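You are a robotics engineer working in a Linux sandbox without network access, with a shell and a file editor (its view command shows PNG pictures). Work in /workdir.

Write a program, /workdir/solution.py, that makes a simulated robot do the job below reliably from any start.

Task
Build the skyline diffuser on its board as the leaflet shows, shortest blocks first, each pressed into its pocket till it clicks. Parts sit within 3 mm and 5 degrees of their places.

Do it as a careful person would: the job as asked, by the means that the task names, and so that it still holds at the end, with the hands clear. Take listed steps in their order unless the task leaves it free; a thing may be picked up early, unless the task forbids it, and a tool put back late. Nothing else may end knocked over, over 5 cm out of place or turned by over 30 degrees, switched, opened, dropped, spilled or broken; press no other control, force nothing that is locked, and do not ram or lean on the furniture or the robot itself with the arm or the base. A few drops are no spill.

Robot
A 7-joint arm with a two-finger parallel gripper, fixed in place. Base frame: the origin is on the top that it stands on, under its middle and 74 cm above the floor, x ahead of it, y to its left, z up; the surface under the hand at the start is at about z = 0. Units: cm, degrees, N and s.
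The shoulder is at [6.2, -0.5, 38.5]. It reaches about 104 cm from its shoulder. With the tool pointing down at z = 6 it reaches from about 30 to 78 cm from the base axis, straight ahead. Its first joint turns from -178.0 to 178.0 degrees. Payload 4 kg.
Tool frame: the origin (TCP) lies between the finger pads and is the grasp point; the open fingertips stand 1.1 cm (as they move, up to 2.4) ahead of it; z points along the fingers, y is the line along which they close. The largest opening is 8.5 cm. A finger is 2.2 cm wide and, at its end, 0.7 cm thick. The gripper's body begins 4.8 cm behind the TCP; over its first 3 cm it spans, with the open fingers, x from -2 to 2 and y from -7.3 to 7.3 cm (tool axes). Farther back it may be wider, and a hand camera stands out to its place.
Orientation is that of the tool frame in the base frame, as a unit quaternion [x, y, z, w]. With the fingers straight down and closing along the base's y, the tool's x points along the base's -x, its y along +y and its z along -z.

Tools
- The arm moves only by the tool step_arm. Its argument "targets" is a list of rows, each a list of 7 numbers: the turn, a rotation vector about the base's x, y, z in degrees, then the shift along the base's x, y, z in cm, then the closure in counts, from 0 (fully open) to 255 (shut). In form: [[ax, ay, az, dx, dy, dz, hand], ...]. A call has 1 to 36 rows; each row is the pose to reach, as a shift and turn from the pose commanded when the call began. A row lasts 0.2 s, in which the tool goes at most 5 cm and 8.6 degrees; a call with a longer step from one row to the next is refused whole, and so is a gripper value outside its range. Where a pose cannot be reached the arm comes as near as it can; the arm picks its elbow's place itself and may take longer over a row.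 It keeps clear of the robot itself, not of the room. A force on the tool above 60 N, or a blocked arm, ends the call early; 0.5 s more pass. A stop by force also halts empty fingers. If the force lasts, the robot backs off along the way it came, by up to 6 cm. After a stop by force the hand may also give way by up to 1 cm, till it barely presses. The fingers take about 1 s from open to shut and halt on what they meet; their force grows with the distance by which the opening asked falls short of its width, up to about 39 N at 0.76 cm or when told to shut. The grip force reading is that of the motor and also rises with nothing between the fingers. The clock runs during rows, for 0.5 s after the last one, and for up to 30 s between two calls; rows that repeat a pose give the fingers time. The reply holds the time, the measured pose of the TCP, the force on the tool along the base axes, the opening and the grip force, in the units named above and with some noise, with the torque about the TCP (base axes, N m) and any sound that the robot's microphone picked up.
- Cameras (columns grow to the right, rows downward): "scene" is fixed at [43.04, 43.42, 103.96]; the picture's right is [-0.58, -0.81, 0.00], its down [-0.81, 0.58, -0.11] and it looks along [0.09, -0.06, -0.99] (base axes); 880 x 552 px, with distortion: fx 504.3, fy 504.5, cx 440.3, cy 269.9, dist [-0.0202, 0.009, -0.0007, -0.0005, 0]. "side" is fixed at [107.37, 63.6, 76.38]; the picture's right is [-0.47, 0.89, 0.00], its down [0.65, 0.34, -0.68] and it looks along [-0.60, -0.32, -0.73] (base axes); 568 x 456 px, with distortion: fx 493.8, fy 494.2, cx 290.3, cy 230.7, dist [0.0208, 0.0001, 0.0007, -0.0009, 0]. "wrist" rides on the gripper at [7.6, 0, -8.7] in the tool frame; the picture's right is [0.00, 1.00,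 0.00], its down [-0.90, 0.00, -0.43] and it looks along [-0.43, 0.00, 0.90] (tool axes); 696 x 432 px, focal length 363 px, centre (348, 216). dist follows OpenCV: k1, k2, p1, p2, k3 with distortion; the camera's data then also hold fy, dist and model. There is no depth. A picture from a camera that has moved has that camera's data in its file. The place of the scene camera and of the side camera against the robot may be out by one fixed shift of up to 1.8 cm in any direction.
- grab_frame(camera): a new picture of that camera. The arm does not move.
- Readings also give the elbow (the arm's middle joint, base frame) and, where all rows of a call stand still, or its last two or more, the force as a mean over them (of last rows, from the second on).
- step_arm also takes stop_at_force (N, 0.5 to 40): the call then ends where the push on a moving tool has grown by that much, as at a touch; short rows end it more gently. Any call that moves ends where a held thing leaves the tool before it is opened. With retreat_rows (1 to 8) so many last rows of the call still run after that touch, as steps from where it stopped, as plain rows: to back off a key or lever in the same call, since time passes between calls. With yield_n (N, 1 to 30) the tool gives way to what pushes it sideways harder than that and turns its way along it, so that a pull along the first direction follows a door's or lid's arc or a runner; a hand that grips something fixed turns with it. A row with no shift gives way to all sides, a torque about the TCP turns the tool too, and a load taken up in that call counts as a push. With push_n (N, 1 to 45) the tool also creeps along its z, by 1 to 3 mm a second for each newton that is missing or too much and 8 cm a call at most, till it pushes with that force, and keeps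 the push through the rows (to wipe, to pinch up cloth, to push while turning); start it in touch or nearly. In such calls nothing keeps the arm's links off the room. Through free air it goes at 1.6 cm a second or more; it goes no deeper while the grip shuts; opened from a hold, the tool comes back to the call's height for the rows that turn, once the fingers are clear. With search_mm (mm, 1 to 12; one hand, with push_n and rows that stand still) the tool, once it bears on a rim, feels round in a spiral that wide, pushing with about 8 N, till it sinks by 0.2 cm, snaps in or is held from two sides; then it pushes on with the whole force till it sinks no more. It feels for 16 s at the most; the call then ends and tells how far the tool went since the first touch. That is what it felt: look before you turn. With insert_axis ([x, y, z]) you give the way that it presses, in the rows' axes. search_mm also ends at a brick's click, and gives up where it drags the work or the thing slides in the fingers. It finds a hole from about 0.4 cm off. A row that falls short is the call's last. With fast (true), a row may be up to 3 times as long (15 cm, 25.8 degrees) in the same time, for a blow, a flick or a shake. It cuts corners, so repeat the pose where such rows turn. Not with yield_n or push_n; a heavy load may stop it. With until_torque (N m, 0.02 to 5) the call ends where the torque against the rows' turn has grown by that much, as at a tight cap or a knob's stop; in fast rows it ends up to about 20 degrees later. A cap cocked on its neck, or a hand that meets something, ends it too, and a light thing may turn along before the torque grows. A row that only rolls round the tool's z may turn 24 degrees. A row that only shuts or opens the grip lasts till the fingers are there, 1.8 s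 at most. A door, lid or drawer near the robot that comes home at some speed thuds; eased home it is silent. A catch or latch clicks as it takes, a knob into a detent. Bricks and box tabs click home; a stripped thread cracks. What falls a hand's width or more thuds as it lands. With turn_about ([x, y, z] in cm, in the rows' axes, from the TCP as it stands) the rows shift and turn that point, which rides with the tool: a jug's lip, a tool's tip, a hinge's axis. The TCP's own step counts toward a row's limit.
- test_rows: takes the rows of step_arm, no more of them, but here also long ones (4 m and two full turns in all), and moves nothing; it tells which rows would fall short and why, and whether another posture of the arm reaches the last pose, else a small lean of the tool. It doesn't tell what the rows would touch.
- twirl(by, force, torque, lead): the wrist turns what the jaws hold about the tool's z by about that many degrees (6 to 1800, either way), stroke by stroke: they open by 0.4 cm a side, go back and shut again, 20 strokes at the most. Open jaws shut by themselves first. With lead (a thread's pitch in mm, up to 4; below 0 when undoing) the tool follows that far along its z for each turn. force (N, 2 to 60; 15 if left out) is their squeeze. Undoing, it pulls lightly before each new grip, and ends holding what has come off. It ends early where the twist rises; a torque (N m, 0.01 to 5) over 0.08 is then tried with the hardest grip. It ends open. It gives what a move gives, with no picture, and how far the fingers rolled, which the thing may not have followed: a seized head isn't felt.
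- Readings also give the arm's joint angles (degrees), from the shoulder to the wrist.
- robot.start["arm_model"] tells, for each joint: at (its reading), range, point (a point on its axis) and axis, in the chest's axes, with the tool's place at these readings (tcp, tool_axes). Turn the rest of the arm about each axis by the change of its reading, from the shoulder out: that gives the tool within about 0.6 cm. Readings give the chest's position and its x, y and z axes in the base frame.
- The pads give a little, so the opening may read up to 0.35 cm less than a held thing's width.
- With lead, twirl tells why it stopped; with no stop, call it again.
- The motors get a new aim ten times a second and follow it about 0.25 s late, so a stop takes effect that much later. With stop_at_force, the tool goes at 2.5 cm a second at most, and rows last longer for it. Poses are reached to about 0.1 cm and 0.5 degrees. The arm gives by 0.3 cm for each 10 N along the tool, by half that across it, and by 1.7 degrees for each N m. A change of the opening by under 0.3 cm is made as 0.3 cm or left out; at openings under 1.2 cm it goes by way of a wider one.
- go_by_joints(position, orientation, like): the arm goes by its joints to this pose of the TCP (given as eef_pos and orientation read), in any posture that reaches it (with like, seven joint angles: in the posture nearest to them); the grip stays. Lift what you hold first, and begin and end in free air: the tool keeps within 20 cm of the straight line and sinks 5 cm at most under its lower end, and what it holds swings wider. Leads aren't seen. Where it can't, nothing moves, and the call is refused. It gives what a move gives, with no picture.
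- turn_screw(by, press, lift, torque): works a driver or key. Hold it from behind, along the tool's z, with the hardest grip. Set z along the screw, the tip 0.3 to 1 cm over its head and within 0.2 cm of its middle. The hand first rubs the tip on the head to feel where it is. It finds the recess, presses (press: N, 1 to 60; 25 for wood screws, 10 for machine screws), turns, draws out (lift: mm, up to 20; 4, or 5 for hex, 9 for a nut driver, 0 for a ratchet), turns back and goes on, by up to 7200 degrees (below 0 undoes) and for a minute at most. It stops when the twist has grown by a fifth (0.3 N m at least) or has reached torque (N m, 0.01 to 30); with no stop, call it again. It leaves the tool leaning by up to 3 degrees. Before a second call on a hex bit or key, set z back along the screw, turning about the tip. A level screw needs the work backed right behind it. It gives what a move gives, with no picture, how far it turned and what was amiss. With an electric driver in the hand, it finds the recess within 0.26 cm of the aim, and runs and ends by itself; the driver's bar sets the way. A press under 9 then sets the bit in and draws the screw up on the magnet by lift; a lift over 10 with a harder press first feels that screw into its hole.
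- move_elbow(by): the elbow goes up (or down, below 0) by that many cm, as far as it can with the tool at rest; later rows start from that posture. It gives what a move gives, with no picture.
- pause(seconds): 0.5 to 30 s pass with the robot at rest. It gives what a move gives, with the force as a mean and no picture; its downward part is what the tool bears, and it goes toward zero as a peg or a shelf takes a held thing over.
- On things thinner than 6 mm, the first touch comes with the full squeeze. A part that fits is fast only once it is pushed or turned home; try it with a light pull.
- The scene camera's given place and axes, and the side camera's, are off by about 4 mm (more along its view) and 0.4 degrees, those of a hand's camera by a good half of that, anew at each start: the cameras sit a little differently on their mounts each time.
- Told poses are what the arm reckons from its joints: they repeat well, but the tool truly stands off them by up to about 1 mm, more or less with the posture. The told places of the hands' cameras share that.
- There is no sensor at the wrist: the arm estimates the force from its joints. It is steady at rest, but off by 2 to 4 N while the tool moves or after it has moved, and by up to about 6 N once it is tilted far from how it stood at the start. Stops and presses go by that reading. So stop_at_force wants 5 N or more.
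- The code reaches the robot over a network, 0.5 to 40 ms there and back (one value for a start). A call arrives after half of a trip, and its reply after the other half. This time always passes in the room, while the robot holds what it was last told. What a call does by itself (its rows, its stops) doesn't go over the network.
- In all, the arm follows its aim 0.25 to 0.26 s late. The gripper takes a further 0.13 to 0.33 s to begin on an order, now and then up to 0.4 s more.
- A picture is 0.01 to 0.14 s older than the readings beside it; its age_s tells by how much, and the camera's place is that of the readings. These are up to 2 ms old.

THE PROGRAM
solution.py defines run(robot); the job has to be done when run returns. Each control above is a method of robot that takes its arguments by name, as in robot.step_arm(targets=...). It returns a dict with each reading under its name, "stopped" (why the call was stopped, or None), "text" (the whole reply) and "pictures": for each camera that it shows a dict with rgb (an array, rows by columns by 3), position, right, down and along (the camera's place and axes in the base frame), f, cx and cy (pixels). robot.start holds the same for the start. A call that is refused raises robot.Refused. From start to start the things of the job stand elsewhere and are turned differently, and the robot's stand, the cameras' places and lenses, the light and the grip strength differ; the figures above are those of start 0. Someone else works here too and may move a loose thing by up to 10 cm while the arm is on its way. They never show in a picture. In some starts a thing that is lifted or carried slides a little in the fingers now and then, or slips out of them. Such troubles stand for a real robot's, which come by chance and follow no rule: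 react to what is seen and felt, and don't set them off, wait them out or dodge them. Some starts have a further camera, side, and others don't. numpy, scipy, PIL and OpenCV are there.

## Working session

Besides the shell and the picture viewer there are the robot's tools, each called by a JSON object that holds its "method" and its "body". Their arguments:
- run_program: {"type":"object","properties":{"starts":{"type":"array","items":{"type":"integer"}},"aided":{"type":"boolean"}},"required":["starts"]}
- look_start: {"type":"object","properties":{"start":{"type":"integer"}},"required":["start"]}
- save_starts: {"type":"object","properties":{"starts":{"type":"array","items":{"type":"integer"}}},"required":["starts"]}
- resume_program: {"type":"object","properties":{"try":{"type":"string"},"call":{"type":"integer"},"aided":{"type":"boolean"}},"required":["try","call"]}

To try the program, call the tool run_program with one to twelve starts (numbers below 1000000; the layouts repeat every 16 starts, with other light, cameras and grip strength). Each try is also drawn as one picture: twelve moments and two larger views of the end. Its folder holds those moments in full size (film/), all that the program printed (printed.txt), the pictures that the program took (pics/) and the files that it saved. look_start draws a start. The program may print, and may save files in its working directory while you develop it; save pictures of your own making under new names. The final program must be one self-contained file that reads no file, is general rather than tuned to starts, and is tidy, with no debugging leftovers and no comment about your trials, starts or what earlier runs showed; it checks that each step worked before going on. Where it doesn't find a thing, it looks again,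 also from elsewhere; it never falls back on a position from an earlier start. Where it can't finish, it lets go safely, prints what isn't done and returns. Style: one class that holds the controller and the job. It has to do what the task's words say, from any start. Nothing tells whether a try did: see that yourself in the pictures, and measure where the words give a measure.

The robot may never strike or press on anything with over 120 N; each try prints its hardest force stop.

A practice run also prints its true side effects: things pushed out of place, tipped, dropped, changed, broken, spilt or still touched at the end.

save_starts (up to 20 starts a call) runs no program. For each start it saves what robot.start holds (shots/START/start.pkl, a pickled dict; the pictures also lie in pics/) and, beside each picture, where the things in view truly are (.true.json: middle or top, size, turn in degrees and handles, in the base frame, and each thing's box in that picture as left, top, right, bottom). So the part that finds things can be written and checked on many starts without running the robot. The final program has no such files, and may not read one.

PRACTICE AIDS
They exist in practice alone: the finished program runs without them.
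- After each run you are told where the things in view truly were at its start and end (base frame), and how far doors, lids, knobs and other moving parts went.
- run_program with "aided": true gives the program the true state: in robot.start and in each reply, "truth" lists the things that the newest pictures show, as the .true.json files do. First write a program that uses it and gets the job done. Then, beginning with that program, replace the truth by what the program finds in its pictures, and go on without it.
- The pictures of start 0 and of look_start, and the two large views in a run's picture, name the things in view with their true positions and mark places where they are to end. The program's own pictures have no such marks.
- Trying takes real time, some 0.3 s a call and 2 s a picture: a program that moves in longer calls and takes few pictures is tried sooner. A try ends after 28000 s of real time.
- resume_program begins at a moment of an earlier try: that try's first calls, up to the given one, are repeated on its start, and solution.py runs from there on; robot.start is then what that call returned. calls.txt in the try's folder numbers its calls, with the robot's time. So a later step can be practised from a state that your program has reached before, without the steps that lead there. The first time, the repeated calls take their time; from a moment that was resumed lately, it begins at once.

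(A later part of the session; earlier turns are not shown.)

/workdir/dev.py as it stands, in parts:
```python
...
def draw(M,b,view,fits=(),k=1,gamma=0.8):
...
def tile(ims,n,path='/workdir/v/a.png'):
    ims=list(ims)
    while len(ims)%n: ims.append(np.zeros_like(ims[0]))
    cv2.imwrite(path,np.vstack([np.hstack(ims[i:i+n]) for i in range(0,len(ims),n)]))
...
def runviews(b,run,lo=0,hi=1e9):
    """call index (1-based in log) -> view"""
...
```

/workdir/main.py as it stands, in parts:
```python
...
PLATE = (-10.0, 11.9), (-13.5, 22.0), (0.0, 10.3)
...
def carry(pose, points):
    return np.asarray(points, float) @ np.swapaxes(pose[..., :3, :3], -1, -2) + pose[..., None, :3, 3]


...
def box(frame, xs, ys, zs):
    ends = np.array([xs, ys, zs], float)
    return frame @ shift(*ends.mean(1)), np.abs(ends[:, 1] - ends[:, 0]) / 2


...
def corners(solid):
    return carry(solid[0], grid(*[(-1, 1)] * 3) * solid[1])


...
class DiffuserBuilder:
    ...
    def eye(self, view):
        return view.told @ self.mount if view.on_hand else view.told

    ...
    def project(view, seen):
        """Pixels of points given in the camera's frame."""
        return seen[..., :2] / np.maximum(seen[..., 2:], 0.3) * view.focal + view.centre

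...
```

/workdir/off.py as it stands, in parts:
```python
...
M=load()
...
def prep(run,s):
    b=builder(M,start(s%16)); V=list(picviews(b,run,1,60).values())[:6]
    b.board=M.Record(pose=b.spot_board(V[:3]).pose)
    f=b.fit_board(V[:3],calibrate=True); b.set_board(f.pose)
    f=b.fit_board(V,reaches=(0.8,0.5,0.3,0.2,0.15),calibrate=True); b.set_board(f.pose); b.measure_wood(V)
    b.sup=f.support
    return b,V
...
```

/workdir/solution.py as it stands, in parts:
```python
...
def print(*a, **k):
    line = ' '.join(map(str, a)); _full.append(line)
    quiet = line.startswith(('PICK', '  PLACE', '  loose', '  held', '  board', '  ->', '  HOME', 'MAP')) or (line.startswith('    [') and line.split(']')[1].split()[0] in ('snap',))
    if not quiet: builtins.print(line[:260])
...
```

{"method": "run_program", "body": {"starts": [70000,70002,70005,70007,70018,70021,70023,70027,70020,70017,70038,70039]}}

```text
start 70000: the program ran to its end; ended at 1060 s after 635 calls; force stops 0; side effects: none; picture: runs/018_start70000/film.png
truly, at the start (base frame, cm): diffuser board middle [55.2, 21.6, 2.2], turned -174.0 degrees; yellow block middle [50.4, 42.1, 1.8], turned 108.0 degrees; yellow block middle [80.7, 38.2, 1.8], turned 165.0 degrees; yellow block middle [43.3, 40.9, 1.8], turned -149.0 degrees; yellow block middle [71.1, 13.5, 1.8], turned -154.0 degrees; teal block middle [70.4, 32.5, 1.9], turned 73.0 degrees; teal block middle [26.2, 26.9, 1.9], turned 110.0 degrees; teal block middle [41.3, 10.8, 3.0], turned 177.0 degrees; red block middle [60.7, 42.2, 4.3], turned -139.0 degrees; red block middle [78.0, 21.3, 4.3], turned -162.0 degrees; red block middle [39.5, 31.8, 4.3], turned -172.0 degrees; red block middle [73.9, 2.0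, 4.3], turned 167.0 degrees; black block middle [32.6, 39.6, 5.5], turned 167.0 degrees; black block middle [77.0, 29.0, 5.5], turned -166.0 degrees; black block middle [37.6, 23.4, 5.5], turned -173.0 degrees; black block middle [33.4, 12.7, 5.5], turned 175.0 degrees
truly, at the end (base frame, cm): diffuser board middle [55.2, 21.6, 2.2], turned -174.0 degrees; yellow block middle [57.1, 23.0, 5.1], turned 96.0 degrees; yellow block middle [60.6, 27.4, 5.1], turned 6.0 degrees; yellow block middle [57.9, 15.1, 5.1], turned -84.0 degrees; yellow block middle [49.1, 22.2, 5.1], turned -174.0 degrees; teal block middle [61.4, 19.4, 6.3], turned -174.0 degrees; teal block middle [52.7, 26.6, 6.3], turned -84.0 degrees; teal block middle [49.9, 14.3, 6.3], turned -174.0 degrees; red block middle [61.8, 15.5, 7.6], turned -84.0 degrees; red block middle [56.7, 27.0, 7.6], turned -174.0 degrees; red block middle [49.5, 18.2, 7.6], turned 96.0 degrees; red block middle [53.1, 22.6, 7.6], turned -174.0 degrees; black block middle [53.9, 14.7, 8.8], turned -174.0 degrees; black block middle [61.0, 23.4, 8.8], turned -174.0 degrees; black block middle [48.7, 26.2, 8.8], turned -174.0 degrees; black block middle [57.5, 19.0, 8.8], turned 6.0 degrees
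BOARD [55.21 21.62] [ 0.05  0.19  0.5   0.01  0.08 -0.02] 1.0 6 t 45.2
STOCK 15 views 7 cpu 9 [('t', [25.1, 29.7, 1.9], 0.0), ('t', [71.4, 35.3, 1.9], -0.0)] t 56.5
REFUSED go_by_joints it found no way there; nothing moved
The diffuser is built.
END t 1059.5 calls 635 seated 15

start 70002: the program ran to its end; ended at 1081 s after 629 calls; force stops 0; side effects: none; picture: runs/018_start70002/film.png
truly, at the start (base frame, cm): diffuser board middle [43.2, 37.1, 2.2], turned -132.0 degrees; yellow block middle [16.5, 38.5, 1.8], turned -59.0 degrees; yellow block middle [42.6, 67.5, 1.8], turned 118.0 degrees; yellow block middle [24.9, 17.8, 1.8], turned -115.0 degrees; yellow block middle [60.1, 40.8, 1.8], turned -141.0 degrees; teal block middle [48.2, 54.4, 3.0], turned -172.0 degrees; teal block middle [24.5, 31.7, 3.0], turned -117.0 degrees; teal block middle [37.6, 19.0, 3.0], turned -114.0 degrees; red block middle [35.2, 58.8, 4.3], turned -137.0 degrees; red block middle [55.0, 51.7, 4.3], turned -112.0 degrees; red block middle [23.3, 43.7, 4.3], turned -151.0 degrees; red block middle [65.1, 48.9, 1.9], turned -174.0 degrees; black block middle [14.5, 23.3, 5.5], turned -148.0 degrees; black block middle [52.4, 59.8, 5.5], turned -143.0 degrees; black block middle [31.5, 26.6, 1.9], turned -175.0 degrees; black block middle [29.1, 12.6, 5.5], turned -147.0 degrees
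truly, at the end (base frame, cm): diffuser board middle [43.2, 37.1, 2.2], turned -133.0 degrees; yellow block middle [49.6, 34.0, 5.1], turned 47.0 degrees; yellow block middle [43.7, 39.4, 5.1], turned 137.0 degrees; yellow block middle [43.4, 45.1, 5.1], turned -133.0 degrees; yellow block middle [38.3, 33.5, 5.1], turned -133.0 degrees; teal block middle [49.3, 39.7, 6.3], turned -43.0 degrees; teal block middle [44.2, 28.1, 6.3], turned -43.0 degrees; teal block middle [38.0, 39.2, 6.3], turned 137.0 degrees; red block middle [41.2, 30.8, 7.6], turned -133.0 degrees; red block middle [41.0, 36.5, 7.6], turned 138.0 degrees; red block middle [52.3, 37.0, 7.6], turned -42.0 degrees; red block middle [40.7, 42.1, 7.6], turned 47.0 degrees; black block middle [46.6, 36.7, 8.8], turned -42.0 degrees; black block middle [35.3, 36.2, 8.8], turned -132.0 degrees; black block middle [46.4, 42.4, 8.8], turned -42.0 degrees; black block middle [46.9, 31.1, 8.8], turned -43.0 degrees
BOARD [43.13 37.21] [-0.14 -0.11 -0.05 -0.03  0.21  0.04] 1.0 6 t 43.7
INSPECT black [36.71 28.92  5.44] 0 29
STOCK 15 views 9 cpu 13 [('b', [25.9, 26.1, 1.9], 0.0), ('r', [60.7, 48.6, 1.9], 0.0)] t 87.3
    [509]   F=[-2.8, -2.2, 28.4]  z=16.74
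The diffuser is built.
END t 1080.7 calls 629 seated 15

start 70005: the program ran to its end; ended at 1039 s after 619 calls; force stops 0; side effects: none; picture: runs/018_start70005/film.png
truly, at the start (base frame, cm): diffuser board middle [29.0, -48.1, 2.2], turned 138.0 degrees; yellow block middle [33.8, -27.6, 1.8], turned -34.0 degrees; yellow block middle [59.2, -50.3, 1.8], turned -43.0 degrees; yellow block middle [23.9, -33.2, 1.8], turned 132.0 degrees; yellow block middle [34.8, -63.5, 1.8], turned -135.0 degrees; teal block middle [44.5, -55.5, 1.9], turned 138.0 degrees; teal block middle [12.1, -23.5, 1.9], turned -147.0 degrees; teal block middle [11.7, -45.3, 3.0], turned 122.0 degrees; red block middle [47.8, -43.4, 4.3], turned 128.0 degrees; red block middle [50.4, -60.9, 4.3], turned 138.0 degrees; red block middle [38.5, -34.1, 4.3], turned 146.0 degrees; red block middle [39.8, -73.7, 4.3], turned 167.0 degrees; black block middle [26.4, -23.4, 5.5], turned 142.0 degrees; black block middle [41.4, -61.0, 5.5], turned 160.0 degrees; black block middle [18.5, -37.7, 5.5], turned 140.0 degrees; black block middle [8.1, -36.0, 5.5], turned 102.0 degrees
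truly, at the end (base frame, cm): diffuser board middle [28.9, -48.1, 2.2], turned 138.0 degrees; yellow block middle [31.2, -48.5, 5.1], turned -132.0 degrees; yellow block middle [25.3, -43.2, 5.1], turned -42.0 degrees; yellow block middle [25.9, -54.5, 5.1], turned -42.0 degrees; yellow block middle [36.9, -48.2, 5.1], turned -132.0 degrees; teal block middle [19.9, -49.2, 6.3], turned 48.0 degrees; teal block middle [31.5, -54.2, 6.3], turned 48.0 degrees; teal block middle [30.9, -42.9, 6.3], turned 48.0 degrees; red block middle [28.2, -45.9, 7.6], turned 48.0 degrees; red block middle [33.9, -45.5, 7.6], turned 138.0 degrees; red block middle [22.6, -46.2, 7.6], turned 138.0 degrees; red block middle [28.9, -57.2, 7.6], turned -132.0 degrees; black block middle [34.2, -51.2, 8.8], turned 48.0 degrees; black block middle [28.6, -51.5, 8.8], turned -131.0 degrees; black block middle [22.9, -51.8, 8.8], turned -132.0 degrees; black block middle [27.9, -40.2, 8.8], turned 138.0 degrees
BOARD [ 28.89 -48.1 ] [ 0.01  0.12 -0.26  0.51  0.1   0.17] 1.0 6 t 42.2
STOCK 15 views 6 cpu 7 [('t', [42.3, -53.4, 1.9], 0.0), ('t', [9.4, -25.1, 1.9], 0.0)] t 42.2
The diffuser is built.
END t 1039.2 calls 619 seated 15

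start 70007: the program ran to its end; ended at 1236 s after 711 calls; force stops 0; side effects: none; picture: runs/018_start70007/film.png
truly, at the start (base frame, cm): diffuser board middle [32.3, -39.9, 2.2], turned 135.0 degrees; yellow block middle [32.8, -16.1, 1.8], turned 148.0 degrees; yellow block middle [60.1, -46.1, 1.8], turned 161.0 degrees; yellow block middle [24.6, -13.9, 1.8], turned 110.0 degrees; yellow block middle [33.8, -58.9, 1.8], turned 146.0 degrees; teal block middle [44.7, -47.8, 3.0], turned 111.0 degrees; teal block middle [10.5, -23.0, 1.9], turned 37.0 degrees; teal block middle [14.0, -38.1, 1.9], turned -39.0 degrees; red block middle [50.0, -42.8, 1.9], turned -67.0 degrees; red block middle [39.5, -53.2, 4.3], turned 138.0 degrees; red block middle [41.1, -25.2, 4.3], turned 107.0 degrees; red block middle [42.6, -63.1, 4.3], turned 125.0 degrees; black block middle [27.9, -20.7, 5.5], turned 142.0 degrees; black block middle [52.4, -55.8, 5.5], turned 141.0 degrees; black block middle [21.0, -31.9, 1.9], turned 20.0 degrees; black block middle [6.4, -30.4, 5.5], turned 110.0 degrees
truly, at the end (base frame, cm): diffuser board middle [32.3, -39.9, 2.2], turned 135.0 degrees; yellow block middle [28.9, -46.1, 5.1], turned 135.0 degrees; yellow block middle [28.9, -34.8, 5.1], turned 135.0 degrees; yellow block middle [40.2, -40.4, 5.1], turned -135.0 degrees; yellow block middle [34.5, -40.4, 5.1], turned 135.0 degrees; teal block middle [34.5, -34.8, 6.3], turned -45.0 degrees; teal block middle [34.5, -46.1, 6.3], turned -45.0 degrees; teal block middle [23.2, -40.5, 6.3], turned 135.0 degrees; red block middle [31.7, -48.9, 7.6], turned -135.0 degrees; red block middle [26.0, -37.6, 7.6], turned 135.0 degrees;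 red block middle [31.7, -37.6, 7.6], turned 45.0 degrees; red block middle [37.3, -37.6, 7.6], turned 135.0 degrees; black block middle [26.0, -43.3, 8.8], turned -135.0 degrees; black block middle [31.7, -32.0, 8.8], turned 135.0 degrees; black block middle [37.4, -43.3, 8.8], turned -45.0 degrees; black block middle [31.7, -43.3, 8.8], turned 135.0 degrees
BOARD [ 32.19 -39.9 ] [ 0.12  0.11 -0.12  0.06  0.14 -0.06] 0.99 6 t 40.2
STOCK 15 views 6 cpu 9 [('b', [26.1, -30.0, 1.9], 0.0), ('r', [51.5, -46.8, 1.9], -0.0), ('t', [12.8, -21.2, 1.9], -0.0), ('t', [16.3, -40.1, 1.9], 0.0)] t 40.2
Looking again: the teal block or a neighbour is not where it was.
STOCK 15 views 4 cpu 4 [('b', [26.1, -29.9, 1.9], 0.0), ('r', [51.6, -46.8, 1.9], -0.0), ('t', [12.9, -21.2, 1.9], -0.0)] t 492.2
The diffuser is built.
END t 1236.4 calls 711 seated 15

start 70018: the program ran to its end; ended at 1072 s after 612 calls; force stops 0; side effects: none; picture: runs/018_start70018/film.png
truly, at the start (base frame, cm): diffuser board middle [43.2, 37.1, 2.2], turned -132.0 degrees; yellow block middle [16.5, 38.5, 1.8], turned -59.0 degrees; yellow block middle [42.5, 67.5, 1.8], turned 118.0 degrees; yellow block middle [24.9, 17.8, 1.8], turned -115.0 degrees; yellow block middle [60.0, 40.8, 1.8], turned -141.0 degrees; teal block middle [48.2, 54.4, 3.0], turned -172.0 degrees; teal block middle [24.5, 31.7, 3.0], turned -117.0 degrees; teal block middle [37.6, 19.0, 3.0], turned -114.0 degrees; red block middle [35.2, 58.8, 4.3], turned -137.0 degrees; red block middle [55.0, 51.7, 4.3], turned -112.0 degrees; red block middle [23.3, 43.7, 4.3], turned -151.0 degrees; red block middle [65.0, 48.9, 1.9], turned -174.0 degrees; black block middle [14.5, 23.3, 5.5], turned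 -148.0 degrees; black block middle [52.4, 59.8, 5.5], turned -143.0 degrees; black block middle [31.5, 26.6, 1.9], turned -175.0 degrees; black block middle [29.1, 12.6, 5.5], turned -147.0 degrees
truly, at the end (base frame, cm): diffuser board middle [43.2, 37.1, 2.2], turned -133.0 degrees; yellow block middle [49.6, 34.0, 5.1], turned 47.0 degrees; yellow block middle [43.7, 39.4, 5.1], turned 137.0 degrees; yellow block middle [43.4, 45.1, 5.1], turned 137.0 degrees; yellow block middle [38.3, 33.5, 5.1], turned -133.0 degrees; teal block middle [49.3, 39.7, 6.3], turned -42.0 degrees; teal block middle [44.2, 28.1, 6.3], turned -43.0 degrees; teal block middle [38.0, 39.2, 6.3], turned 137.0 degrees; red block middle [41.2, 30.8, 7.6], turned -133.0 degrees; red block middle [52.3, 37.0, 7.6], turned -42.0 degrees; red block middle [41.0, 36.5, 7.6], turned 137.0 degrees; red block middle [40.7, 42.1, 7.6], turned -43.0 degrees; black block middle [46.6, 36.7, 8.8], turned -42.0 degrees; black block middle [35.3, 36.2, 8.8], turned -133.0 degrees; black block middle [46.4, 42.4, 8.8], turned -43.0 degrees; black block middle [46.9, 31.1, 8.8], turned -43.0 degrees
BOARD [43.35 37.14] [-0.09  0.17 -0.36 -0.09 -0.21 -0.05] 1.0 6 t 44.9
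INSPECT black [37.79 28.24  5.77] 1 29
STOCK 15 views 11 cpu 28 [('b', [26.1, 26.1, 1.9], 0.0), ('r', [60.9, 48.5, 2.0], 0.0)] t 110.3
The diffuser is built.
END t 1071.9 calls 612 seated 15

start 70021: the program ran to its end; ended at 1043 s after 618 calls; force stops 0; side effects: none; picture: runs/018_start70021/film.png
truly, at the start (base frame, cm): diffuser board middle [29.0, -48.1, 2.2], turned 138.0 degrees; yellow block middle [33.8, -27.6, 1.8], turned -34.0 degrees; yellow block middle [59.2, -50.3, 1.8], turned -43.0 degrees; yellow block middle [23.9, -33.2, 1.8], turned 132.0 degrees; yellow block middle [34.8, -63.5, 1.8], turned -135.0 degrees; teal block middle [44.5, -55.5, 1.9], turned 138.0 degrees; teal block middle [12.1, -23.5, 1.9], turned -147.0 degrees; teal block middle [11.7, -45.3, 3.0], turned 122.0 degrees; red block middle [47.8, -43.4, 4.3], turned 128.0 degrees; red block middle [50.4, -60.9, 4.3], turned 138.0 degrees; red block middle [38.5, -34.1, 4.3], turned 146.0 degrees; red block middle [39.8, -73.7, 4.3], turned 167.0 degrees; black block middle [26.4, -23.4, 5.5], turned 142.0 degrees; black block middle [41.4, -61.0, 5.5], turned 160.0 degrees; black block middle [18.5, -37.7, 5.5], turned 140.0 degrees; black block middle [8.1, -36.0, 5.5], turned 102.0 degrees
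truly, at the end (base frame, cm): diffuser board middle [29.0, -48.1, 2.2], turned 138.0 degrees; yellow block middle [31.3, -48.5, 5.1], turned -132.0 degrees; yellow block middle [25.3, -43.2, 5.1], turned -42.0 degrees; yellow block middle [25.9, -54.5, 5.1], turned -42.0 degrees; yellow block middle [36.9, -48.2, 5.1], turned -132.0 degrees; teal block middle [20.0, -49.1, 6.3], turned 48.0 degrees; teal block middle [31.6, -54.2, 6.3], turned 48.0 degrees; teal block middle [30.9, -42.9, 6.3], turned 48.0 degrees; red block middle [28.3, -45.8, 7.6], turned 48.0 degrees; red block middle [33.9, -45.5, 7.6], turned 138.0 degrees; red block middle [22.6, -46.1, 7.6], turned 138.0 degrees; red block middle [28.9, -57.1, 7.6], turned -132.0 degrees; black block middle [34.2, -51.2, 8.8], turned 48.0 degrees; black block middle [28.6, -51.5, 8.8], turned -132.0 degrees; black block middle [22.9, -51.8, 8.8], turned -132.0 degrees; black block middle [28.0, -40.2, 8.8], turned 138.0 degrees
BOARD [ 28.97 -48.13] [-0.1   0.05  0.04  0.11 -0.22 -0.11] 1.0 6 t 40.2
STOCK 15 views 6 cpu 9 [('t', [42.3, -53.5, 1.9], 0.0), ('t', [9.5, -25.2, 1.9], 0.0)] t 40.2
The diffuser is built.
END t 1042.7 calls 618 seated 15

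start 70023: the program ran to its end; ended at 2480 s after 1091 calls; force stops 0; side effects: none; picture: runs/018_start70023/film.png
truly, at the start (base frame, cm): diffuser board middle [32.2, -39.9, 2.2], turned 135.0 degrees; yellow block middle [32.8, -16.1, 1.8], turned 148.0 degrees; yellow block middle [60.0, -46.2, 1.8], turned 161.0 degrees; yellow block middle [24.6, -13.9, 1.8], turned 110.0 degrees; yellow block middle [33.8, -58.9, 1.8], turned 146.0 degrees; teal block middle [44.6, -47.8, 3.0], turned 111.0 degrees; teal block middle [10.5, -23.0, 1.9], turned 37.0 degrees; teal block middle [14.0, -38.1, 1.9], turned -39.0 degrees; red block middle [49.9, -42.8, 1.9], turned -67.0 degrees; red block middle [39.5, -53.2, 4.3], turned 137.0 degrees; red block middle [41.1, -25.3, 4.3], turned 107.0 degrees; red block middle [42.6, -63.1, 4.3], turned 125.0 degrees; black block middle [27.9, -20.7, 5.5], turned 142.0 degrees; black block middle [52.4, -55.8, 5.5], turned 141.0 degrees; black block middle [21.0, -31.9, 1.9], turned 20.0 degrees; black block middle [6.4, -30.4, 5.5], turned 110.0 degrees
truly, at the end (base frame, cm): diffuser board middle [32.3, -39.9, 2.2], turned 135.0 degrees; yellow block middle [28.9, -46.1, 5.1], turned 135.0 degrees; yellow block middle [28.9, -34.8, 5.1], turned 135.0 degrees; yellow block middle [40.2, -40.4, 5.1], turned -135.0 degrees; yellow block middle [34.5, -40.4, 5.1], turned 135.0 degrees; teal block middle [34.5, -34.8, 6.3], turned -45.0 degrees; teal block middle [10.8, -15.1, 1.9], turned 35.0 degrees; teal block middle [23.2, -40.4, 6.3], turned -45.0 degrees; red block middle [49.9, -42.8, 1.9], turned -67.0 degrees; red block middle [39.5, -53.2, 4.3], turned 137.0 degrees; red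 block middle [41.1, -25.3, 4.3], turned 107.0 degrees; red block middle [42.6, -63.1, 4.3], turned 125.0 degrees; black block middle [27.9, -20.7, 5.5], turned 142.0 degrees; black block middle [52.4, -55.8, 5.5], turned 141.0 degrees; black block middle [21.0, -31.9, 1.9], turned 20.0 degrees; black block middle [-4.7, -34.1, 5.5], turned -60.0 degrees
, [51.7, -46.6, 1.9], -0.0)] t 1263.6
Looking again: no teal block is to be seen.
INSPECT teal [ 11.7  -18.04   3.78] 1 625
INSPECT teal [ 11.26 -15.82   9.63] 1 640
INSPECT teal [ 54.94 -65.2   17.  ] 1 655
INSPECT teal [ 69.2  -68.85   2.67] 1 671
STOCK 14 views 22 cpu 30 [('b', [26.2, -29.8, 1.9], 0.0), ('r', [51.7, -46.6, 1.9], -0.0)] t 1439.3
Looking again: no teal block is to be seen.
INSPECT teal [ 15.67 -20.22  13.18] 1 694
INSPECT teal [ 11.61 -16.15   4.27] 1 709
INSPECT teal [ 11.13 -15.68  11.02] 1 724
INSPECT teal [ 69.21 -68.86   2.68] 1 740
STOCK 14 views 22 cpu 28 [('b', [26.2, -29.8, 1.9], 0.0), ('r', [51.7, -46.6, 1.9], -0.0)] t 1611.6
Looking again: no teal block is to be seen.
INSPECT teal [ 13.8  -19.72  10.71] 1 763
INSPECT black [ 35.23 -32.28   7.22] 0 772
INSPECT teal [ 11.39 -16.23   3.79] 1 787
INSPECT teal [ 68.8  -68.31   2.35] 1 802
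STOCK 14 views 22 cpu 24 [('b', [26.3, -29.8, 1.9], 0.0), ('r', [51.7, -46.6, 1.9], -0.0)] t 1784.7
Looking again: no teal block is to be seen.
INSPECT teal [ 15.03 -20.97  13.53] 1 833
INSPECT teal [ 11.27 -16.25   3.86] 1 848
INSPECT teal [ 11.07 -16.05  10.36] 1 863
INSPECT teal [ 69.15 -68.92   2.68] 1 879
STOCK 14 views 22 cpu 28 [('b', [26.2, -29.8, 1.9], -0.0), ('r', [51.7, -46.6, 1.9], -0.0)] t 1956.6
Looking again: no teal block is to be seen.
INSPECT teal [ 15.67 -20.22  13.2 ] 1 902
INSPECT teal [ 11.49 -16.14   4.37] 1 917
INSPECT teal [ 11.14 -15.67  11.04] 1 932
INSPECT teal [ 69.19 -68.87   2.69] 1 948
STOCK 14 views 22 cpu 27 [('b', [26.2, -29.8, 1.9], 0.0), ('r', [51.7, -46.6, 1.9], -0.0)] t 2128.0
Looking again: no teal block is to be seen.
INSPECT teal [ 12.24 -17.38   6.04] 1 971
INSPECT black [ 33.67 -31.12   7.12] 0 980
INSPECT teal [  7.31 -15.52   2.44] 1 996
INSPECT teal [ 68.4  -68.24   2.42] 1 1011
STOCK 14 views 22 cpu 25 [('b', [26.2, -29.8, 1.9], 0.0), ('r', [51.7, -46.6, 1.9], -0.0)] t 2300.6
Looking again: no teal block is to be seen.
INSPECT teal [ 15.01 -20.96  13.55] 1 1041
INSPECT black [ 36.56 -33.28   7.31] 0 1050
INSPECT teal [ 11.54 -16.17   3.97] 1 1065
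INSPECT teal [ 11.2  -16.04  10.39] 1 1080
STOCK 14 views 22 cpu 28 [('b', [26.2, -29.8, 1.9], 0.0), ('r', [51.7, -46.6, 1.9], -0.0)] t 2475.5
Looking again: no teal block is to be seen.
Not done: no block has clicked home in row 1, column 1; row 1, column 3; row 2, column 1; row 2, column 2; row 2, column 4; row 3, column 1; row 3, column 3; row 4, column 2; row 4, column 4.
END t 2480.1 calls 1091 seated 6

start 70027: the program ran to its end; ended at 902 s after 547 calls; force stops 0; side effects: none; picture: runs/018_start70027/film.png
truly, at the start (base frame, cm): diffuser board middle [25.0, -46.0, 2.2], turned 127.0 degrees; yellow block middle [29.0, -19.5, 1.8], turned 3.0 degrees; yellow block middle [50.0, -51.0, 1.8], turned 155.0 degrees; yellow block middle [19.4, -21.4, 1.8], turned 134.0 degrees; yellow block middle [31.9, -64.3, 1.8], turned 155.0 degrees; teal block middle [43.5, -37.3, 3.0], turned 139.0 degrees; teal block middle [11.6, -28.3, 3.0], turned 141.0 degrees; teal block middle [6.8, -42.3, 3.0], turned 136.0 degrees; red block middle [51.8, -42.1, 4.3], turned 117.0 degrees; red block middle [38.9, -57.9, 4.3], turned 137.0 degrees; red block middle [21.9, -28.5, 4.3], turned 139.0 degrees; red block middle [42.9, -65.0, 4.3], turned 103.0 degrees; black block middle [23.1, -16.4, 5.5], turned 144.0 degrees; black block middle [47.8, -57.6, 5.5], turned 123.0 degrees; black block middle [15.9, -34.4, 5.5], turned 129.0 degrees; black block middle [6.0, -33.2, 5.5], turned 140.0 degrees
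truly, at the end (base frame, cm): diffuser board middle [25.0, -46.0, 2.2], turned 127.0 degrees; yellow block middle [32.8, -47.6, 5.1], turned -143.0 degrees; yellow block middle [20.8, -51.6, 5.1], turned -53.0 degrees; yellow block middle [27.2, -46.8, 5.1], turned 37.0 degrees; yellow block middle [22.3, -40.4, 5.1], turned -143.0 degrees; teal block middle [27.9, -41.2, 6.3], turned 37.0 degrees; teal block middle [26.4, -52.4, 6.3], turned -143.0 degrees; teal block middle [16.0, -45.3, 6.3], turned -143.0 degrees; red block middle [19.2, -42.8, 7.6], turned 127.0 degrees; red block middle [30.4, -44.4, 7.6], turned 127.0 degrees; red block middle [24.8, -43.6, 7.6], turned 127.0 degrees; red block middle [23.2, -54.8, 7.6], turned -143.0 degrees; black block middle [29.6, -50.0, 8.8], turned -53.0 degrees; black block middle [18.4, -48.4, 8.8], turned -143.0 degrees; black block middle [25.5, -38.0, 8.8], turned 127.0 degrees; black block middle [24.0, -49.2, 8.8], turned -53.0 degrees
BOARD [ 24.91 -45.81] [-0.16 -0.01 -0.32  0.21  0.06  0.22] 1.0 6 t 42.1
INSPECT black [ 30.27 -39.46   6.51] 0 29
STOCK 15 views 9 cpu 12 [] t 84.9
    [297]   F=[-3.9, 3.8, 32.1]  z=11.68
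The diffuser is built.
END t 901.7 calls 547 seated 15

start 70020: the program ran to its end; ended at 937 s after 572 calls; force stops 0; side effects: none; picture: runs/018_start70020/film.png
truly, at the start (base frame, cm): diffuser board middle [26.3, -46.2, 2.2], turned 137.0 degrees; yellow block middle [21.3, -28.3, 1.8], turned 1.0 degrees; yellow block middle [57.0, -53.8, 1.8], turned 134.0 degrees; yellow block middle [16.0, -23.9, 1.8], turned 130.0 degrees; yellow block middle [30.9, -62.9, 1.8], turned -98.0 degrees; teal block middle [43.9, -40.9, 3.0], turned 136.0 degrees; teal block middle [11.2, -29.7, 3.0], turned 162.0 degrees; teal block middle [9.0, -41.7, 3.0], turned 135.0 degrees; red block middle [52.2, -43.6, 4.3], turned 157.0 degrees; red block middle [43.3, -63.0, 4.3], turned 101.0 degrees; red block middle [32.2, -29.9, 4.3], turned 150.0 degrees; red block middle [37.6, -68.6, 4.3], turned 121.0 degrees; black block middle [24.3, -16.9, 5.5], turned 142.0 degrees; black block middle [48.7, -55.4, 5.5], turned 128.0 degrees; black block middle [17.3, -36.0, 5.5], turned 137.0 degrees; black block middle [6.1, -34.7, 5.5], turned 125.0 degrees
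truly, at the end (base frame, cm): diffuser board middle [26.3, -46.2, 2.2], turned 137.0 degrees; yellow block middle [28.6, -46.7, 5.1], turned -43.0 degrees; yellow block middle [22.7, -41.3, 5.1], turned 137.0 degrees; yellow block middle [34.2, -46.4, 5.1], turned -43.0 degrees; yellow block middle [23.2, -52.6, 5.1], turned -43.0 degrees; teal block middle [28.3, -41.0, 6.3], turned 48.0 degrees; teal block middle [28.8, -52.3, 6.3], turned -42.0 degrees; teal block middle [17.3, -47.2, 6.3], turned 137.0 degrees; red block middle [20.0, -44.2, 7.6], turned 137.0 degrees; red block middle [26.1, -55.3, 7.6], turned -133.0 degrees; red block middle [25.6, -44.0, 7.6], turned 47.0 degrees; red block middle [31.3, -43.7, 7.6], turned 47.0 degrees; black block middle [31.5, -49.4, 8.8], turned 47.0 degrees; black block middle [25.9, -49.6, 8.8], turned -132.0 degrees; black block middle [25.4, -38.3, 8.8], turned 137.0 degrees; black block middle [20.2, -49.9, 8.8], turned -132.0 degrees
BOARD [ 26.24 -46.37] [ 0.22  0.31 -0.1   0.09  0.22  0.  ] 1.0 6 t 42.1
INSPECT black [ 30.81 -39.45   6.48] 0 29
STOCK 15 views 9 cpu 12 [] t 84.7
    [44] the held thing left the tool; the commanded pose is now the measured one thud F=[-0.4, -0.1, -0.4]  z=16.14
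Looking again: the yellow block slipped out of the fingers.
INSPECT yellow [ 23.73 -44.45   6.99] 0 64
STOCK 15 views 6 cpu 8 [('y', [23.8, -44.6, 4.4], 1.0)] t 149.6
The diffuser is built.
END t 936.5 calls 572 seated 15

start 70017: the program ran to its end; ended at 898 s after 540 calls; force stops 0; side effects: none; picture: runs/018_start70017/film.png
truly, at the start (base frame, cm): diffuser board middle [44.1, -36.6, 2.2], turned 130.0 degrees; yellow block middle [45.3, -13.2, 1.8], turned 146.0 degrees; yellow block middle [71.2, -41.7, 1.8], turned -75.0 degrees; yellow block middle [27.6, -15.0, 1.8], turned 163.0 degrees; yellow block middle [42.9, -58.7, 1.8], turned 152.0 degrees; teal block middle [56.9, -44.7, 3.0], turned 127.0 degrees; teal block middle [22.5, -18.9, 3.0], turned 142.0 degrees; teal block middle [27.2, -43.7, 3.0], turned 103.0 degrees; red block middle [62.6, -39.7, 4.3], turned 113.0 degrees; red block middle [54.1, -50.7, 4.3], turned 140.0 degrees; red block middle [35.6, -23.3, 4.3], turned 128.0 degrees; red block middle [53.1, -61.6, 1.9], turned -98.0 degrees; black block middle [32.8, -7.6, 5.5], turned 117.0 degrees; black block middle [62.6, -50.9, 5.5], turned 143.0 degrees; black block middle [30.4, -28.1, 5.5], turned -168.0 degrees; black block middle [19.5, -26.2, 5.5], turned 124.0 degrees
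truly, at the end (base frame, cm): diffuser board middle [44.1, -36.6, 2.2], turned 130.0 degrees; yellow block middle [41.2, -31.2, 5.1], turned 131.0 degrees; yellow block middle [46.3, -37.3, 5.1], turned -140.0 degrees; yellow block middle [52.0, -37.8, 5.1], turned -50.0 degrees; yellow block middle [40.2, -42.5, 5.1], turned -140.0 degrees; teal block middle [35.1, -36.4, 6.3], turned 40.0 degrees; teal block middle [45.9, -43.0, 6.3], turned 131.0 degrees; teal block middle [46.8, -31.7, 6.3], turned 40.0 degrees; red block middle [38.1, -33.8, 7.6], turned 130.0 degrees; red block middle [43.8, -34.3, 7.6], turned 40.0 degrees; red block middle [42.8, -45.6, 7.6], turned 130.0 degrees; red block middle [49.4, -34.8, 7.6], turned 130.0 degrees; black block middle [48.9, -40.4, 8.8], turned -50.0 degrees; black block middle [44.3, -28.7, 8.8], turned 130.0 degrees; black block middle [37.7, -39.4, 8.8], turned -50.0 degrees; black block middle [43.3, -39.9, 8.8], turned -140.0 degrees
BOARD [ 44.05 -36.71] [-0.07 -0.01 -0.05  0.11  0.01 -0.18] 1.0 6 t 41.9
STOCK 15 views 6 cpu 9 [('r', [52.4, -66.0, 1.9], -0.0)] t 41.9
The diffuser is built.
END t 897.5 calls 540 seated 15

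start 70038: the program ran to its end; ended at 928 s after 573 calls; force stops 0; side effects: none; picture: runs/018_start70038/film.png
truly, at the start (base frame, cm): diffuser board middle [55.9, -6.0, 2.2], turned -177.0 degrees; yellow block middle [48.7, 9.2, 1.8], turned -74.0 degrees; yellow block middle [75.3, 7.1, 1.8], turned 171.0 degrees; yellow block middle [29.8, 1.1, 1.8], turned 172.0 degrees; yellow block middle [71.7, -14.9, 1.8], turned -175.0 degrees; teal block middle [73.0, -0.1, 3.0], turned 155.0 degrees; teal block middle [29.4, -10.2, 1.9], turned 126.0 degrees; teal block middle [40.2, -19.3, 3.0], turned 154.0 degrees; red block middle [62.0, 11.8, 4.3], turned 173.0 degrees; red block middle [72.9, -7.9, 4.3], turned -177.0 degrees; red block middle [40.6, 0.2, 4.3], turned -177.0 degrees; red block middle [82.5, -13.3, 4.3], turned -172.0 degrees; black block middle [29.5, 9.2, 5.5], turned 175.0 degrees; black block middle [79.1, -1.8, 5.5], turned 175.0 degrees; black block middle [41.8, -8.4, 5.5], turned 173.0 degrees; black block middle [30.9, -19.2, 5.5], turned 153.0 degrees
truly, at the end (base frame, cm): diffuser board middle [55.9, -6.0, 2.2], turned -177.0 degrees; yellow block middle [49.9, -5.2, 5.1], turned -87.0 degrees; yellow block middle [57.8, -4.7, 5.1], turned -177.0 degrees; yellow block middle [61.6, -0.5, 5.1], turned -87.0 degrees; yellow block middle [58.3, -12.7, 5.1], turned 3.0 degrees; teal block middle [50.3, -13.2, 6.3], turned -176.0 degrees; teal block middle [62.1, -8.5, 6.3], turned 3.0 degrees; teal block middle [53.6, -1.0, 6.3], turned 93.0 degrees; red block middle [53.8, -5.0, 7.6], turned 94.0 degrees; red block middle [50.1, -9.2, 7.6], turned -177.0 degrees; red block middle [62.3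, -12.5, 7.6], turned 4.0 degrees; red block middle [57.6, -0.7, 7.6], turned -177.0 degrees; black block middle [61.8, -4.5, 8.8], turned 93.0 degrees; black block middle [54.3, -12.9, 8.8], turned -87.0 degrees; black block middle [49.6, -1.2, 8.8], turned -176.0 degrees; black block middle [58.1, -8.7, 8.8], turned -87.0 degrees
BOARD [55.77 -6.14] [-0.01  0.13  0.49  0.17 -0.   -0.01] 1.0 6 t 41.9
STOCK 15 views 6 cpu 9 [('t', [27.4, -7.8, 1.9], 0.0)] t 41.9
The diffuser is built.
END t 928.5 calls 573 seated 15

start 70039: the program ran to its end; ended at 1201 s after 701 calls; force stops 0; side effects: none; picture: runs/018_start70039/film.png
truly, at the start (base frame, cm): diffuser board middle [32.3, -39.9, 2.2], turned 135.0 degrees; yellow block middle [32.8, -16.1, 1.8], turned 148.0 degrees; yellow block middle [60.1, -46.1, 1.8], turned 161.0 degrees; yellow block middle [24.6, -13.9, 1.8], turned 110.0 degrees; yellow block middle [33.8, -58.9, 1.8], turned 146.0 degrees; teal block middle [44.7, -47.8, 3.0], turned 111.0 degrees; teal block middle [10.5, -23.0, 1.9], turned 37.0 degrees; teal block middle [14.0, -38.1, 1.9], turned -39.0 degrees; red block middle [50.0, -42.8, 1.9], turned -67.0 degrees; red block middle [39.5, -53.2, 4.3], turned 138.0 degrees; red block middle [41.1, -25.2, 4.3], turned 107.0 degrees; red block middle [42.6, -63.1, 4.3], turned 125.0 degrees; black block middle [27.9, -20.7, 5.5], turned 142.0 degrees; black block middle [52.4, -55.8, 5.5], turned 141.0 degrees; black block middle [21.0, -31.9, 1.9], turned 20.0 degrees; black block middle [6.4, -30.4, 5.5], turned 110.0 degrees
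truly, at the end (base frame, cm): diffuser board middle [32.3, -39.9, 2.2], turned 135.0 degrees; yellow block middle [28.9, -46.1, 5.1], turned 135.0 degrees; yellow block middle [28.9, -34.8, 5.1], turned 135.0 degrees; yellow block middle [40.2, -40.4, 5.1], turned 45.0 degrees; yellow block middle [34.5, -40.4, 5.1], turned 135.0 degrees; teal block middle [34.5, -34.8, 6.3], turned -45.0 degrees; teal block middle [34.5, -46.1, 6.3], turned -45.0 degrees; teal block middle [23.2, -40.4, 6.3], turned 135.0 degrees; red block middle [37.3, -37.6, 7.6], turned 135.0 degrees; red block middle [31.7, -48.9, 7.6], turned -45.0 degrees; red block middle [26.0, -37.6, 7.6], turned 135.0 degrees; red block middle [31.7, -37.6, 7.6], turned 45.0 degrees; black block middle [26.0, -43.3, 8.8], turned -135.0 degrees; black block middle [31.7, -31.9, 8.8], turned 135.0 degrees; black block middle [37.4, -43.3, 8.8], turned -45.0 degrees; black block middle [31.7, -43.3, 8.8], turned -135.0 degrees
BOARD [ 32.18 -39.89] [-0.04  0.35  0.31  0.18 -0.01  0.03] 1.0 6 t 40.9
STOCK 15 views 6 cpu 8 [('b', [26.1, -30.0, 1.9], 0.0), ('r', [51.5, -46.8, 1.9], -0.0), ('t', [12.8, -21.1, 1.9], 0.0), ('t', [16.3, -40.1, 1.9], 0.0)] t 40.9
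Looking again: the teal block or a neighbour is not where it was.
STOCK 15 views 4 cpu 4 [('b', [26.1, -30.0, 1.9], -0.0), ('r', [51.5, -46.8, 1.9], -0.0), ('t', [12.8, -21.2, 1.9], -0.0)] t 483.1
REFUSED go_by_joints it found no way there; nothing moved
The diffuser is built.
END t 1201.2 calls 701 seated 15
```

```bash
cd /workdir; grep -n -v "^  loose\|^  held\|^  board\|snap" runs/018_start70023/full.txt | sed -n 14,50p | cut -c1-200; cat > t37.py <<'E'
from off import *
run='018_start70023'
b,V=prep(run,70023)
W=runviews(b,run,600,642); print(list(W))
ims=[]
for n in list(W)[-6:]:
    v=W[n]; im=draw(M,b,v,gamma=.6)
    c=M.corners(M.box(np.eye(4),*M.PLATE)); px=b.project(v,M.carry(np.linalg.inv(b.eye(v)),c)).astype(int)
    for i in range(8):
        for j in range(i):
            if bin(i^j).count('1')==1: cv2.line(im,tuple(map(int,px[i])),tuple(map(int,px[j])),(0,255,0))
    ims.append(im)
tile(ims,2)
E
python t37.py
```

```text
34:  -> set z 3.5
36:  HOME (2, 1)
37:PICK ('yellow', array([ 24.63, -13.69]), 'tilt', 68, 'lean', 68) cpu 0.3 [113] t 200.2
38:Looking again: the yellow block or a neighbour is not where it was.
39:INSPECT black [ 35.27 -30.8    6.97] 0 146
40:STOCK 15 views 7 cpu 6 [('b', [26.2, -29.8, 1.9], 0.0), ('r', [51.7, -46.6, 1.9], -0.0), ('t', [13.0, -21.0, 1.9], 0.0), ('t', [16.4, -39.9, 1.9], 0.0)] t 270.2
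41:PICK ('yellow', array([ 24.66, -13.74]), 'tilt', 67, 'lean', 68) cpu 0.3 [146] t 270.2
44:  PLACE (array([ -4.42, -33.99,   0.  ]), np.float64(1.0)) cpu 0.4
46:PICK ('yellow', array([ -4.42, -33.99]), 'tilt', 0, 'lean', 0) cpu 0.0 [177] t 336.1
49:  PLACE (3, 0) cpu 0.0
54:  -> set z 3.47
56:  HOME (3, 0)
57:PICK ('teal', array([ 44.7, -47.7]), 'tilt', 0, 'lean', 0) cpu 0.1 [214] t 393.2
60:  PLACE (3, 2) cpu 0.0
65:  -> set z 3.53
67:  HOME (3, 2)
68:PICK ('teal', array([ 16.38, -39.89]), 'tilt', 8, 'lean', 98) cpu 0.8 [246] t 449.7
71:  PLACE (array([ -2.65, -37.15,   1.9 ]), np.float64(6.123233995736766e-17)) cpu 0.6
73:PICK ('teal', array([ -2.65, -37.15]), 'tilt', 60, 'lean', 30) cpu 1.1 [268] t 486.2
76:  PLACE (array([  9.71, -36.91,   0.  ]), np.float64(1.0)) cpu 0.7
77:Looking again: there is no free way for the arm.
78:INSPECT teal [ 11.87 -26.26   8.62] 0 310
79:INSPECT red [ 46.64 -40.13   7.85] 0 319
80:STOCK 15 views 9 cpu 5 [('b', [26.3, -29.8, 1.9], 0.0), ('t', [13.0, -21.0, 1.9], 0.0), ('r', [51.7, -46.6, 1.9], 0.0)] t 602.1
81:  PLACE (array([  9.72, -36.86,   0.  ]), np.float64(1.0)) cpu 0.5
83:PICK ('teal', array([  9.72, -36.86]), 'tilt', 0, 'lean', 0) cpu 0.1 [326] t 619.6
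86:  PLACE (0, 3) cpu 0.0
91:  -> set z 3.47
93:  HOME (0, 3)
94:PICK None cpu 0.0 [358] t 663.8
95:PICK ('black', array([  6.48, -30.3 ]), 'tilt', 7, 'lean', 8) cpu 0.9 [358] t 663.8
98:  PLACE (array([ -4.44, -34.02,   0.  ]), np.float64(1.0)) cpu 0.5
100:PICK ('teal', array([ 12.97, -21.  ]), 'tilt', 22, 'lean', 68) cpu 0.8 [380] t 707.8
102:Looking again: the teal block or a neighbour is not where it was.
103:STOCK 15 views 4 cpu 3 [('b', [26.3, -29.9, 2.0], 0.0), ('r', [51.7, -46.6, 1.9], -0.0), ('t', [10.1, -15.5, 6.0], -1.0)] t 732.3
104:PICK None cpu 0.0 [399] t 732.3
105:PICK None cpu 0.0 [399] t 732.3
[602, 605, 610, 613, 616, 619, 622, 625, 628, 631, 634, 637, 640]
```

View /workdir/v/a.png

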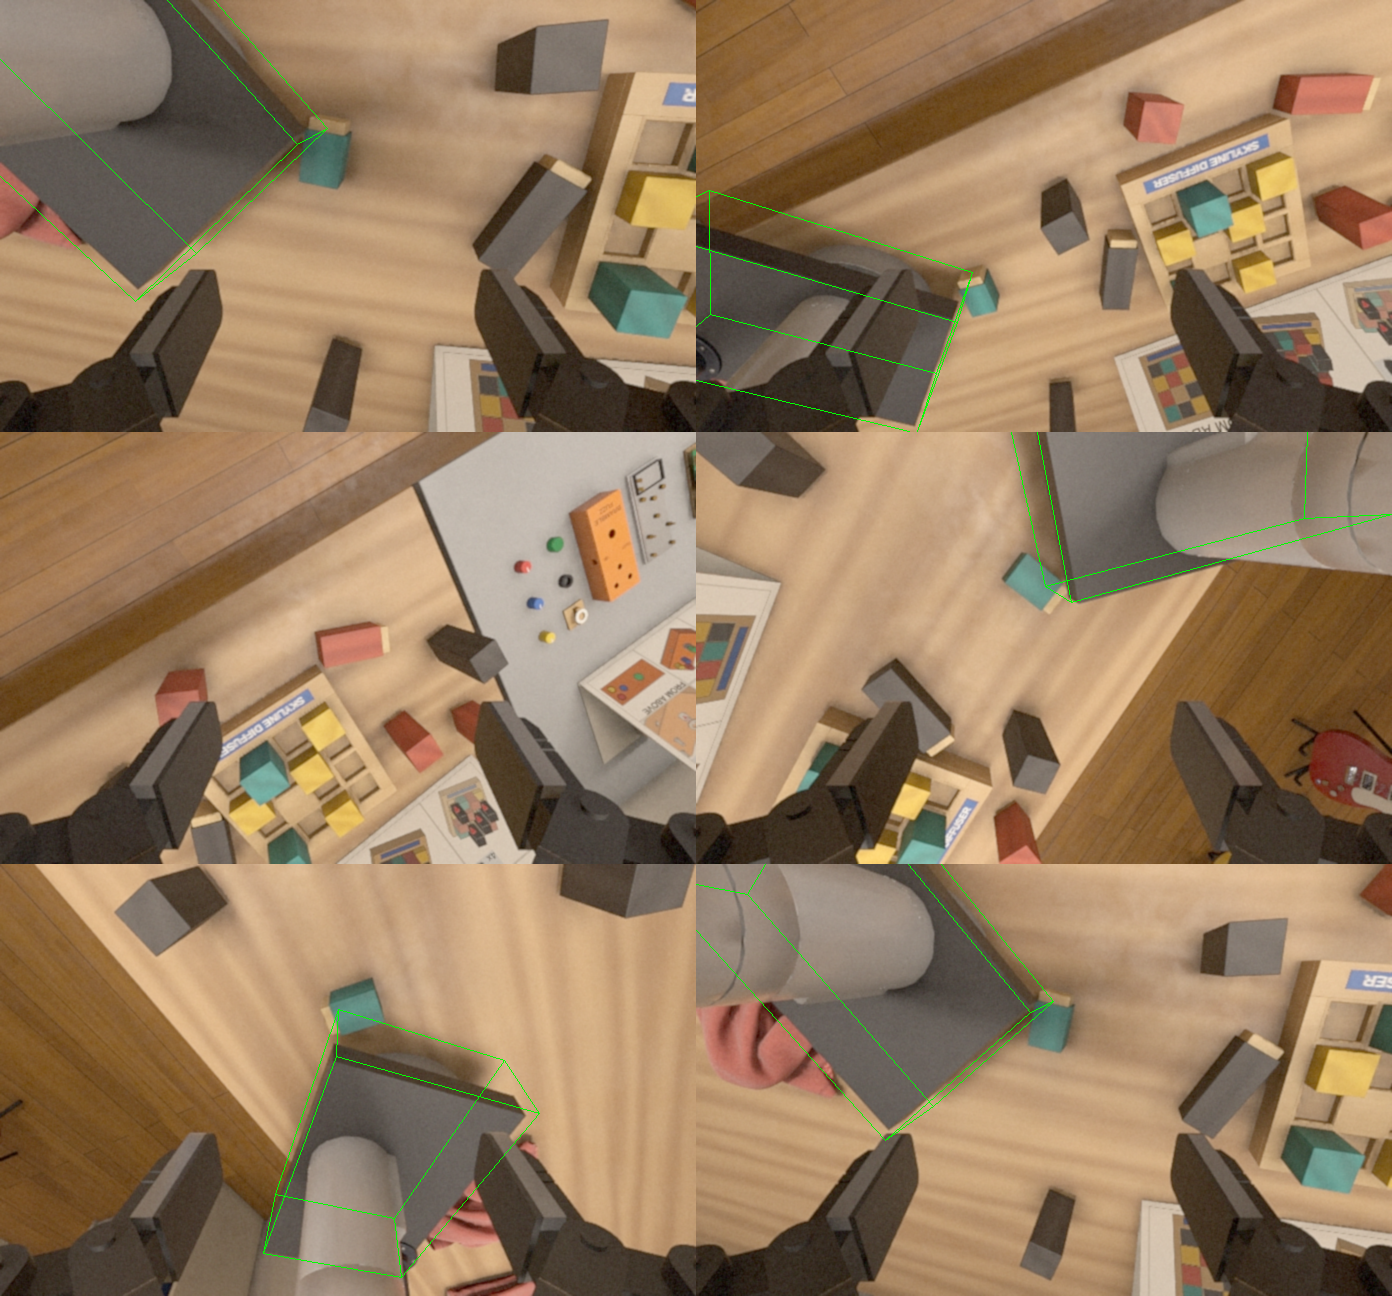

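```bash
cd /workdir && sed -n 104,125p runs/018_start70023/full.txt | cut -c1-170; cat > t38.py <<'E'
from off import *
run='018_start70023'
b,V=prep(run,70023)
W=runviews(b,run,380,642)
def low(v):
    e=b.eye(v); p=b.project(v,M.carry(np.linalg.inv(e),[(8,-10,5)]))[0]
    return np.linalg.norm(e[:2,3]-(5,-8))/e[2,3] if 90<p[0]<600 and 60<p[1]<330 else 0
ims=[]
for n in sorted(W,key=lambda n:-low(W[n]))[:7:2]:
    v=W[n]; k=3; im=draw(M,b,v,k=k,gamma=.5)
    P=lambda c:((b.project(v,M.carry(np.linalg.inv(b.eye(v)),c))+.5)*k).astype(np.int32)
    px=P(M.corners(M.box(np.eye(4),M.PLATE[0],M.PLATE[1],(8,10.3))))
    for i in range(8):
        for j in range(i):
            if bin(i^j).count('1')==1: cv2.line(im,tuple(map(int,px[i])),tuple(map(int,px[j])),(0,255,0))
    a=np.linspace(0,6.3,60)
    for r in (9,12): cv2.polylines(im,[P(np.c_[r*np.cos(a),r*np.sin(a),0*a])],False,(0,0,255))
    c=P(np.array([(8,-10,5)]))[0]; x,y=np.clip(c[0]-330,0,696*k-660),np.clip(c[1]-250,0,432*k-500)
    ims.append(im[y:y+500,x:x+660])
tile(ims,2)
E
python t38.py
```

```text
PICK None cpu 0.0 [399] t 732.3
PICK None cpu 0.0 [399] t 732.3
Looking again: the hand can't get at the teal block.
INSPECT teal [ 15.66 -20.21  13.19] 1 419
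INSPECT teal [ 11.48 -16.02   3.86] 1 434
INSPECT teal [ 11.31 -15.85  10.15] 1 449
INSPECT teal [ 69.17 -68.88   2.68] 1 465
STOCK 14 views 22 cpu 35 [('b', [26.2, -29.8, 1.9], 0.0), ('r', [51.7, -46.6, 1.9], -0.0)] t 910.7
Looking again: no teal block is to be seen.
INSPECT teal [ 12.98 -18.79   8.78] 1 488
INSPECT black [ 34.66 -30.75   7.48] 0 497
INSPECT teal [ 11.58 -15.84   2.69] 1 512
INSPECT teal [ 68.81 -68.33   2.35] 1 527
STOCK 14 views 22 cpu 30 [('b', [26.3, -29.8, 1.9], 0.0), ('r', [51.7, -46.6, 1.9], -0.0)] t 1090.2
Looking again: no teal block is to be seen.
INSPECT teal [ 15.3  -21.04  14.18] 1 557
INSPECT teal [ 11.36 -16.14   3.85] 1 572
INSPECT teal [ 11.33 -16.17  10.32] 1 587
INSPECT teal [ 69.18 -68.87   2.67] 1 602
STOCK 14 views 22 cpu 31 [('b', [26.2, -29.8, 1.9], 0.0), ('r', [51.7, -46.6, 1.9], -0.0)] t 1263.6
Looking again: no teal block is to be seen.
INSPECT teal [ 11.7  -18.04   3.78] 1 625
```

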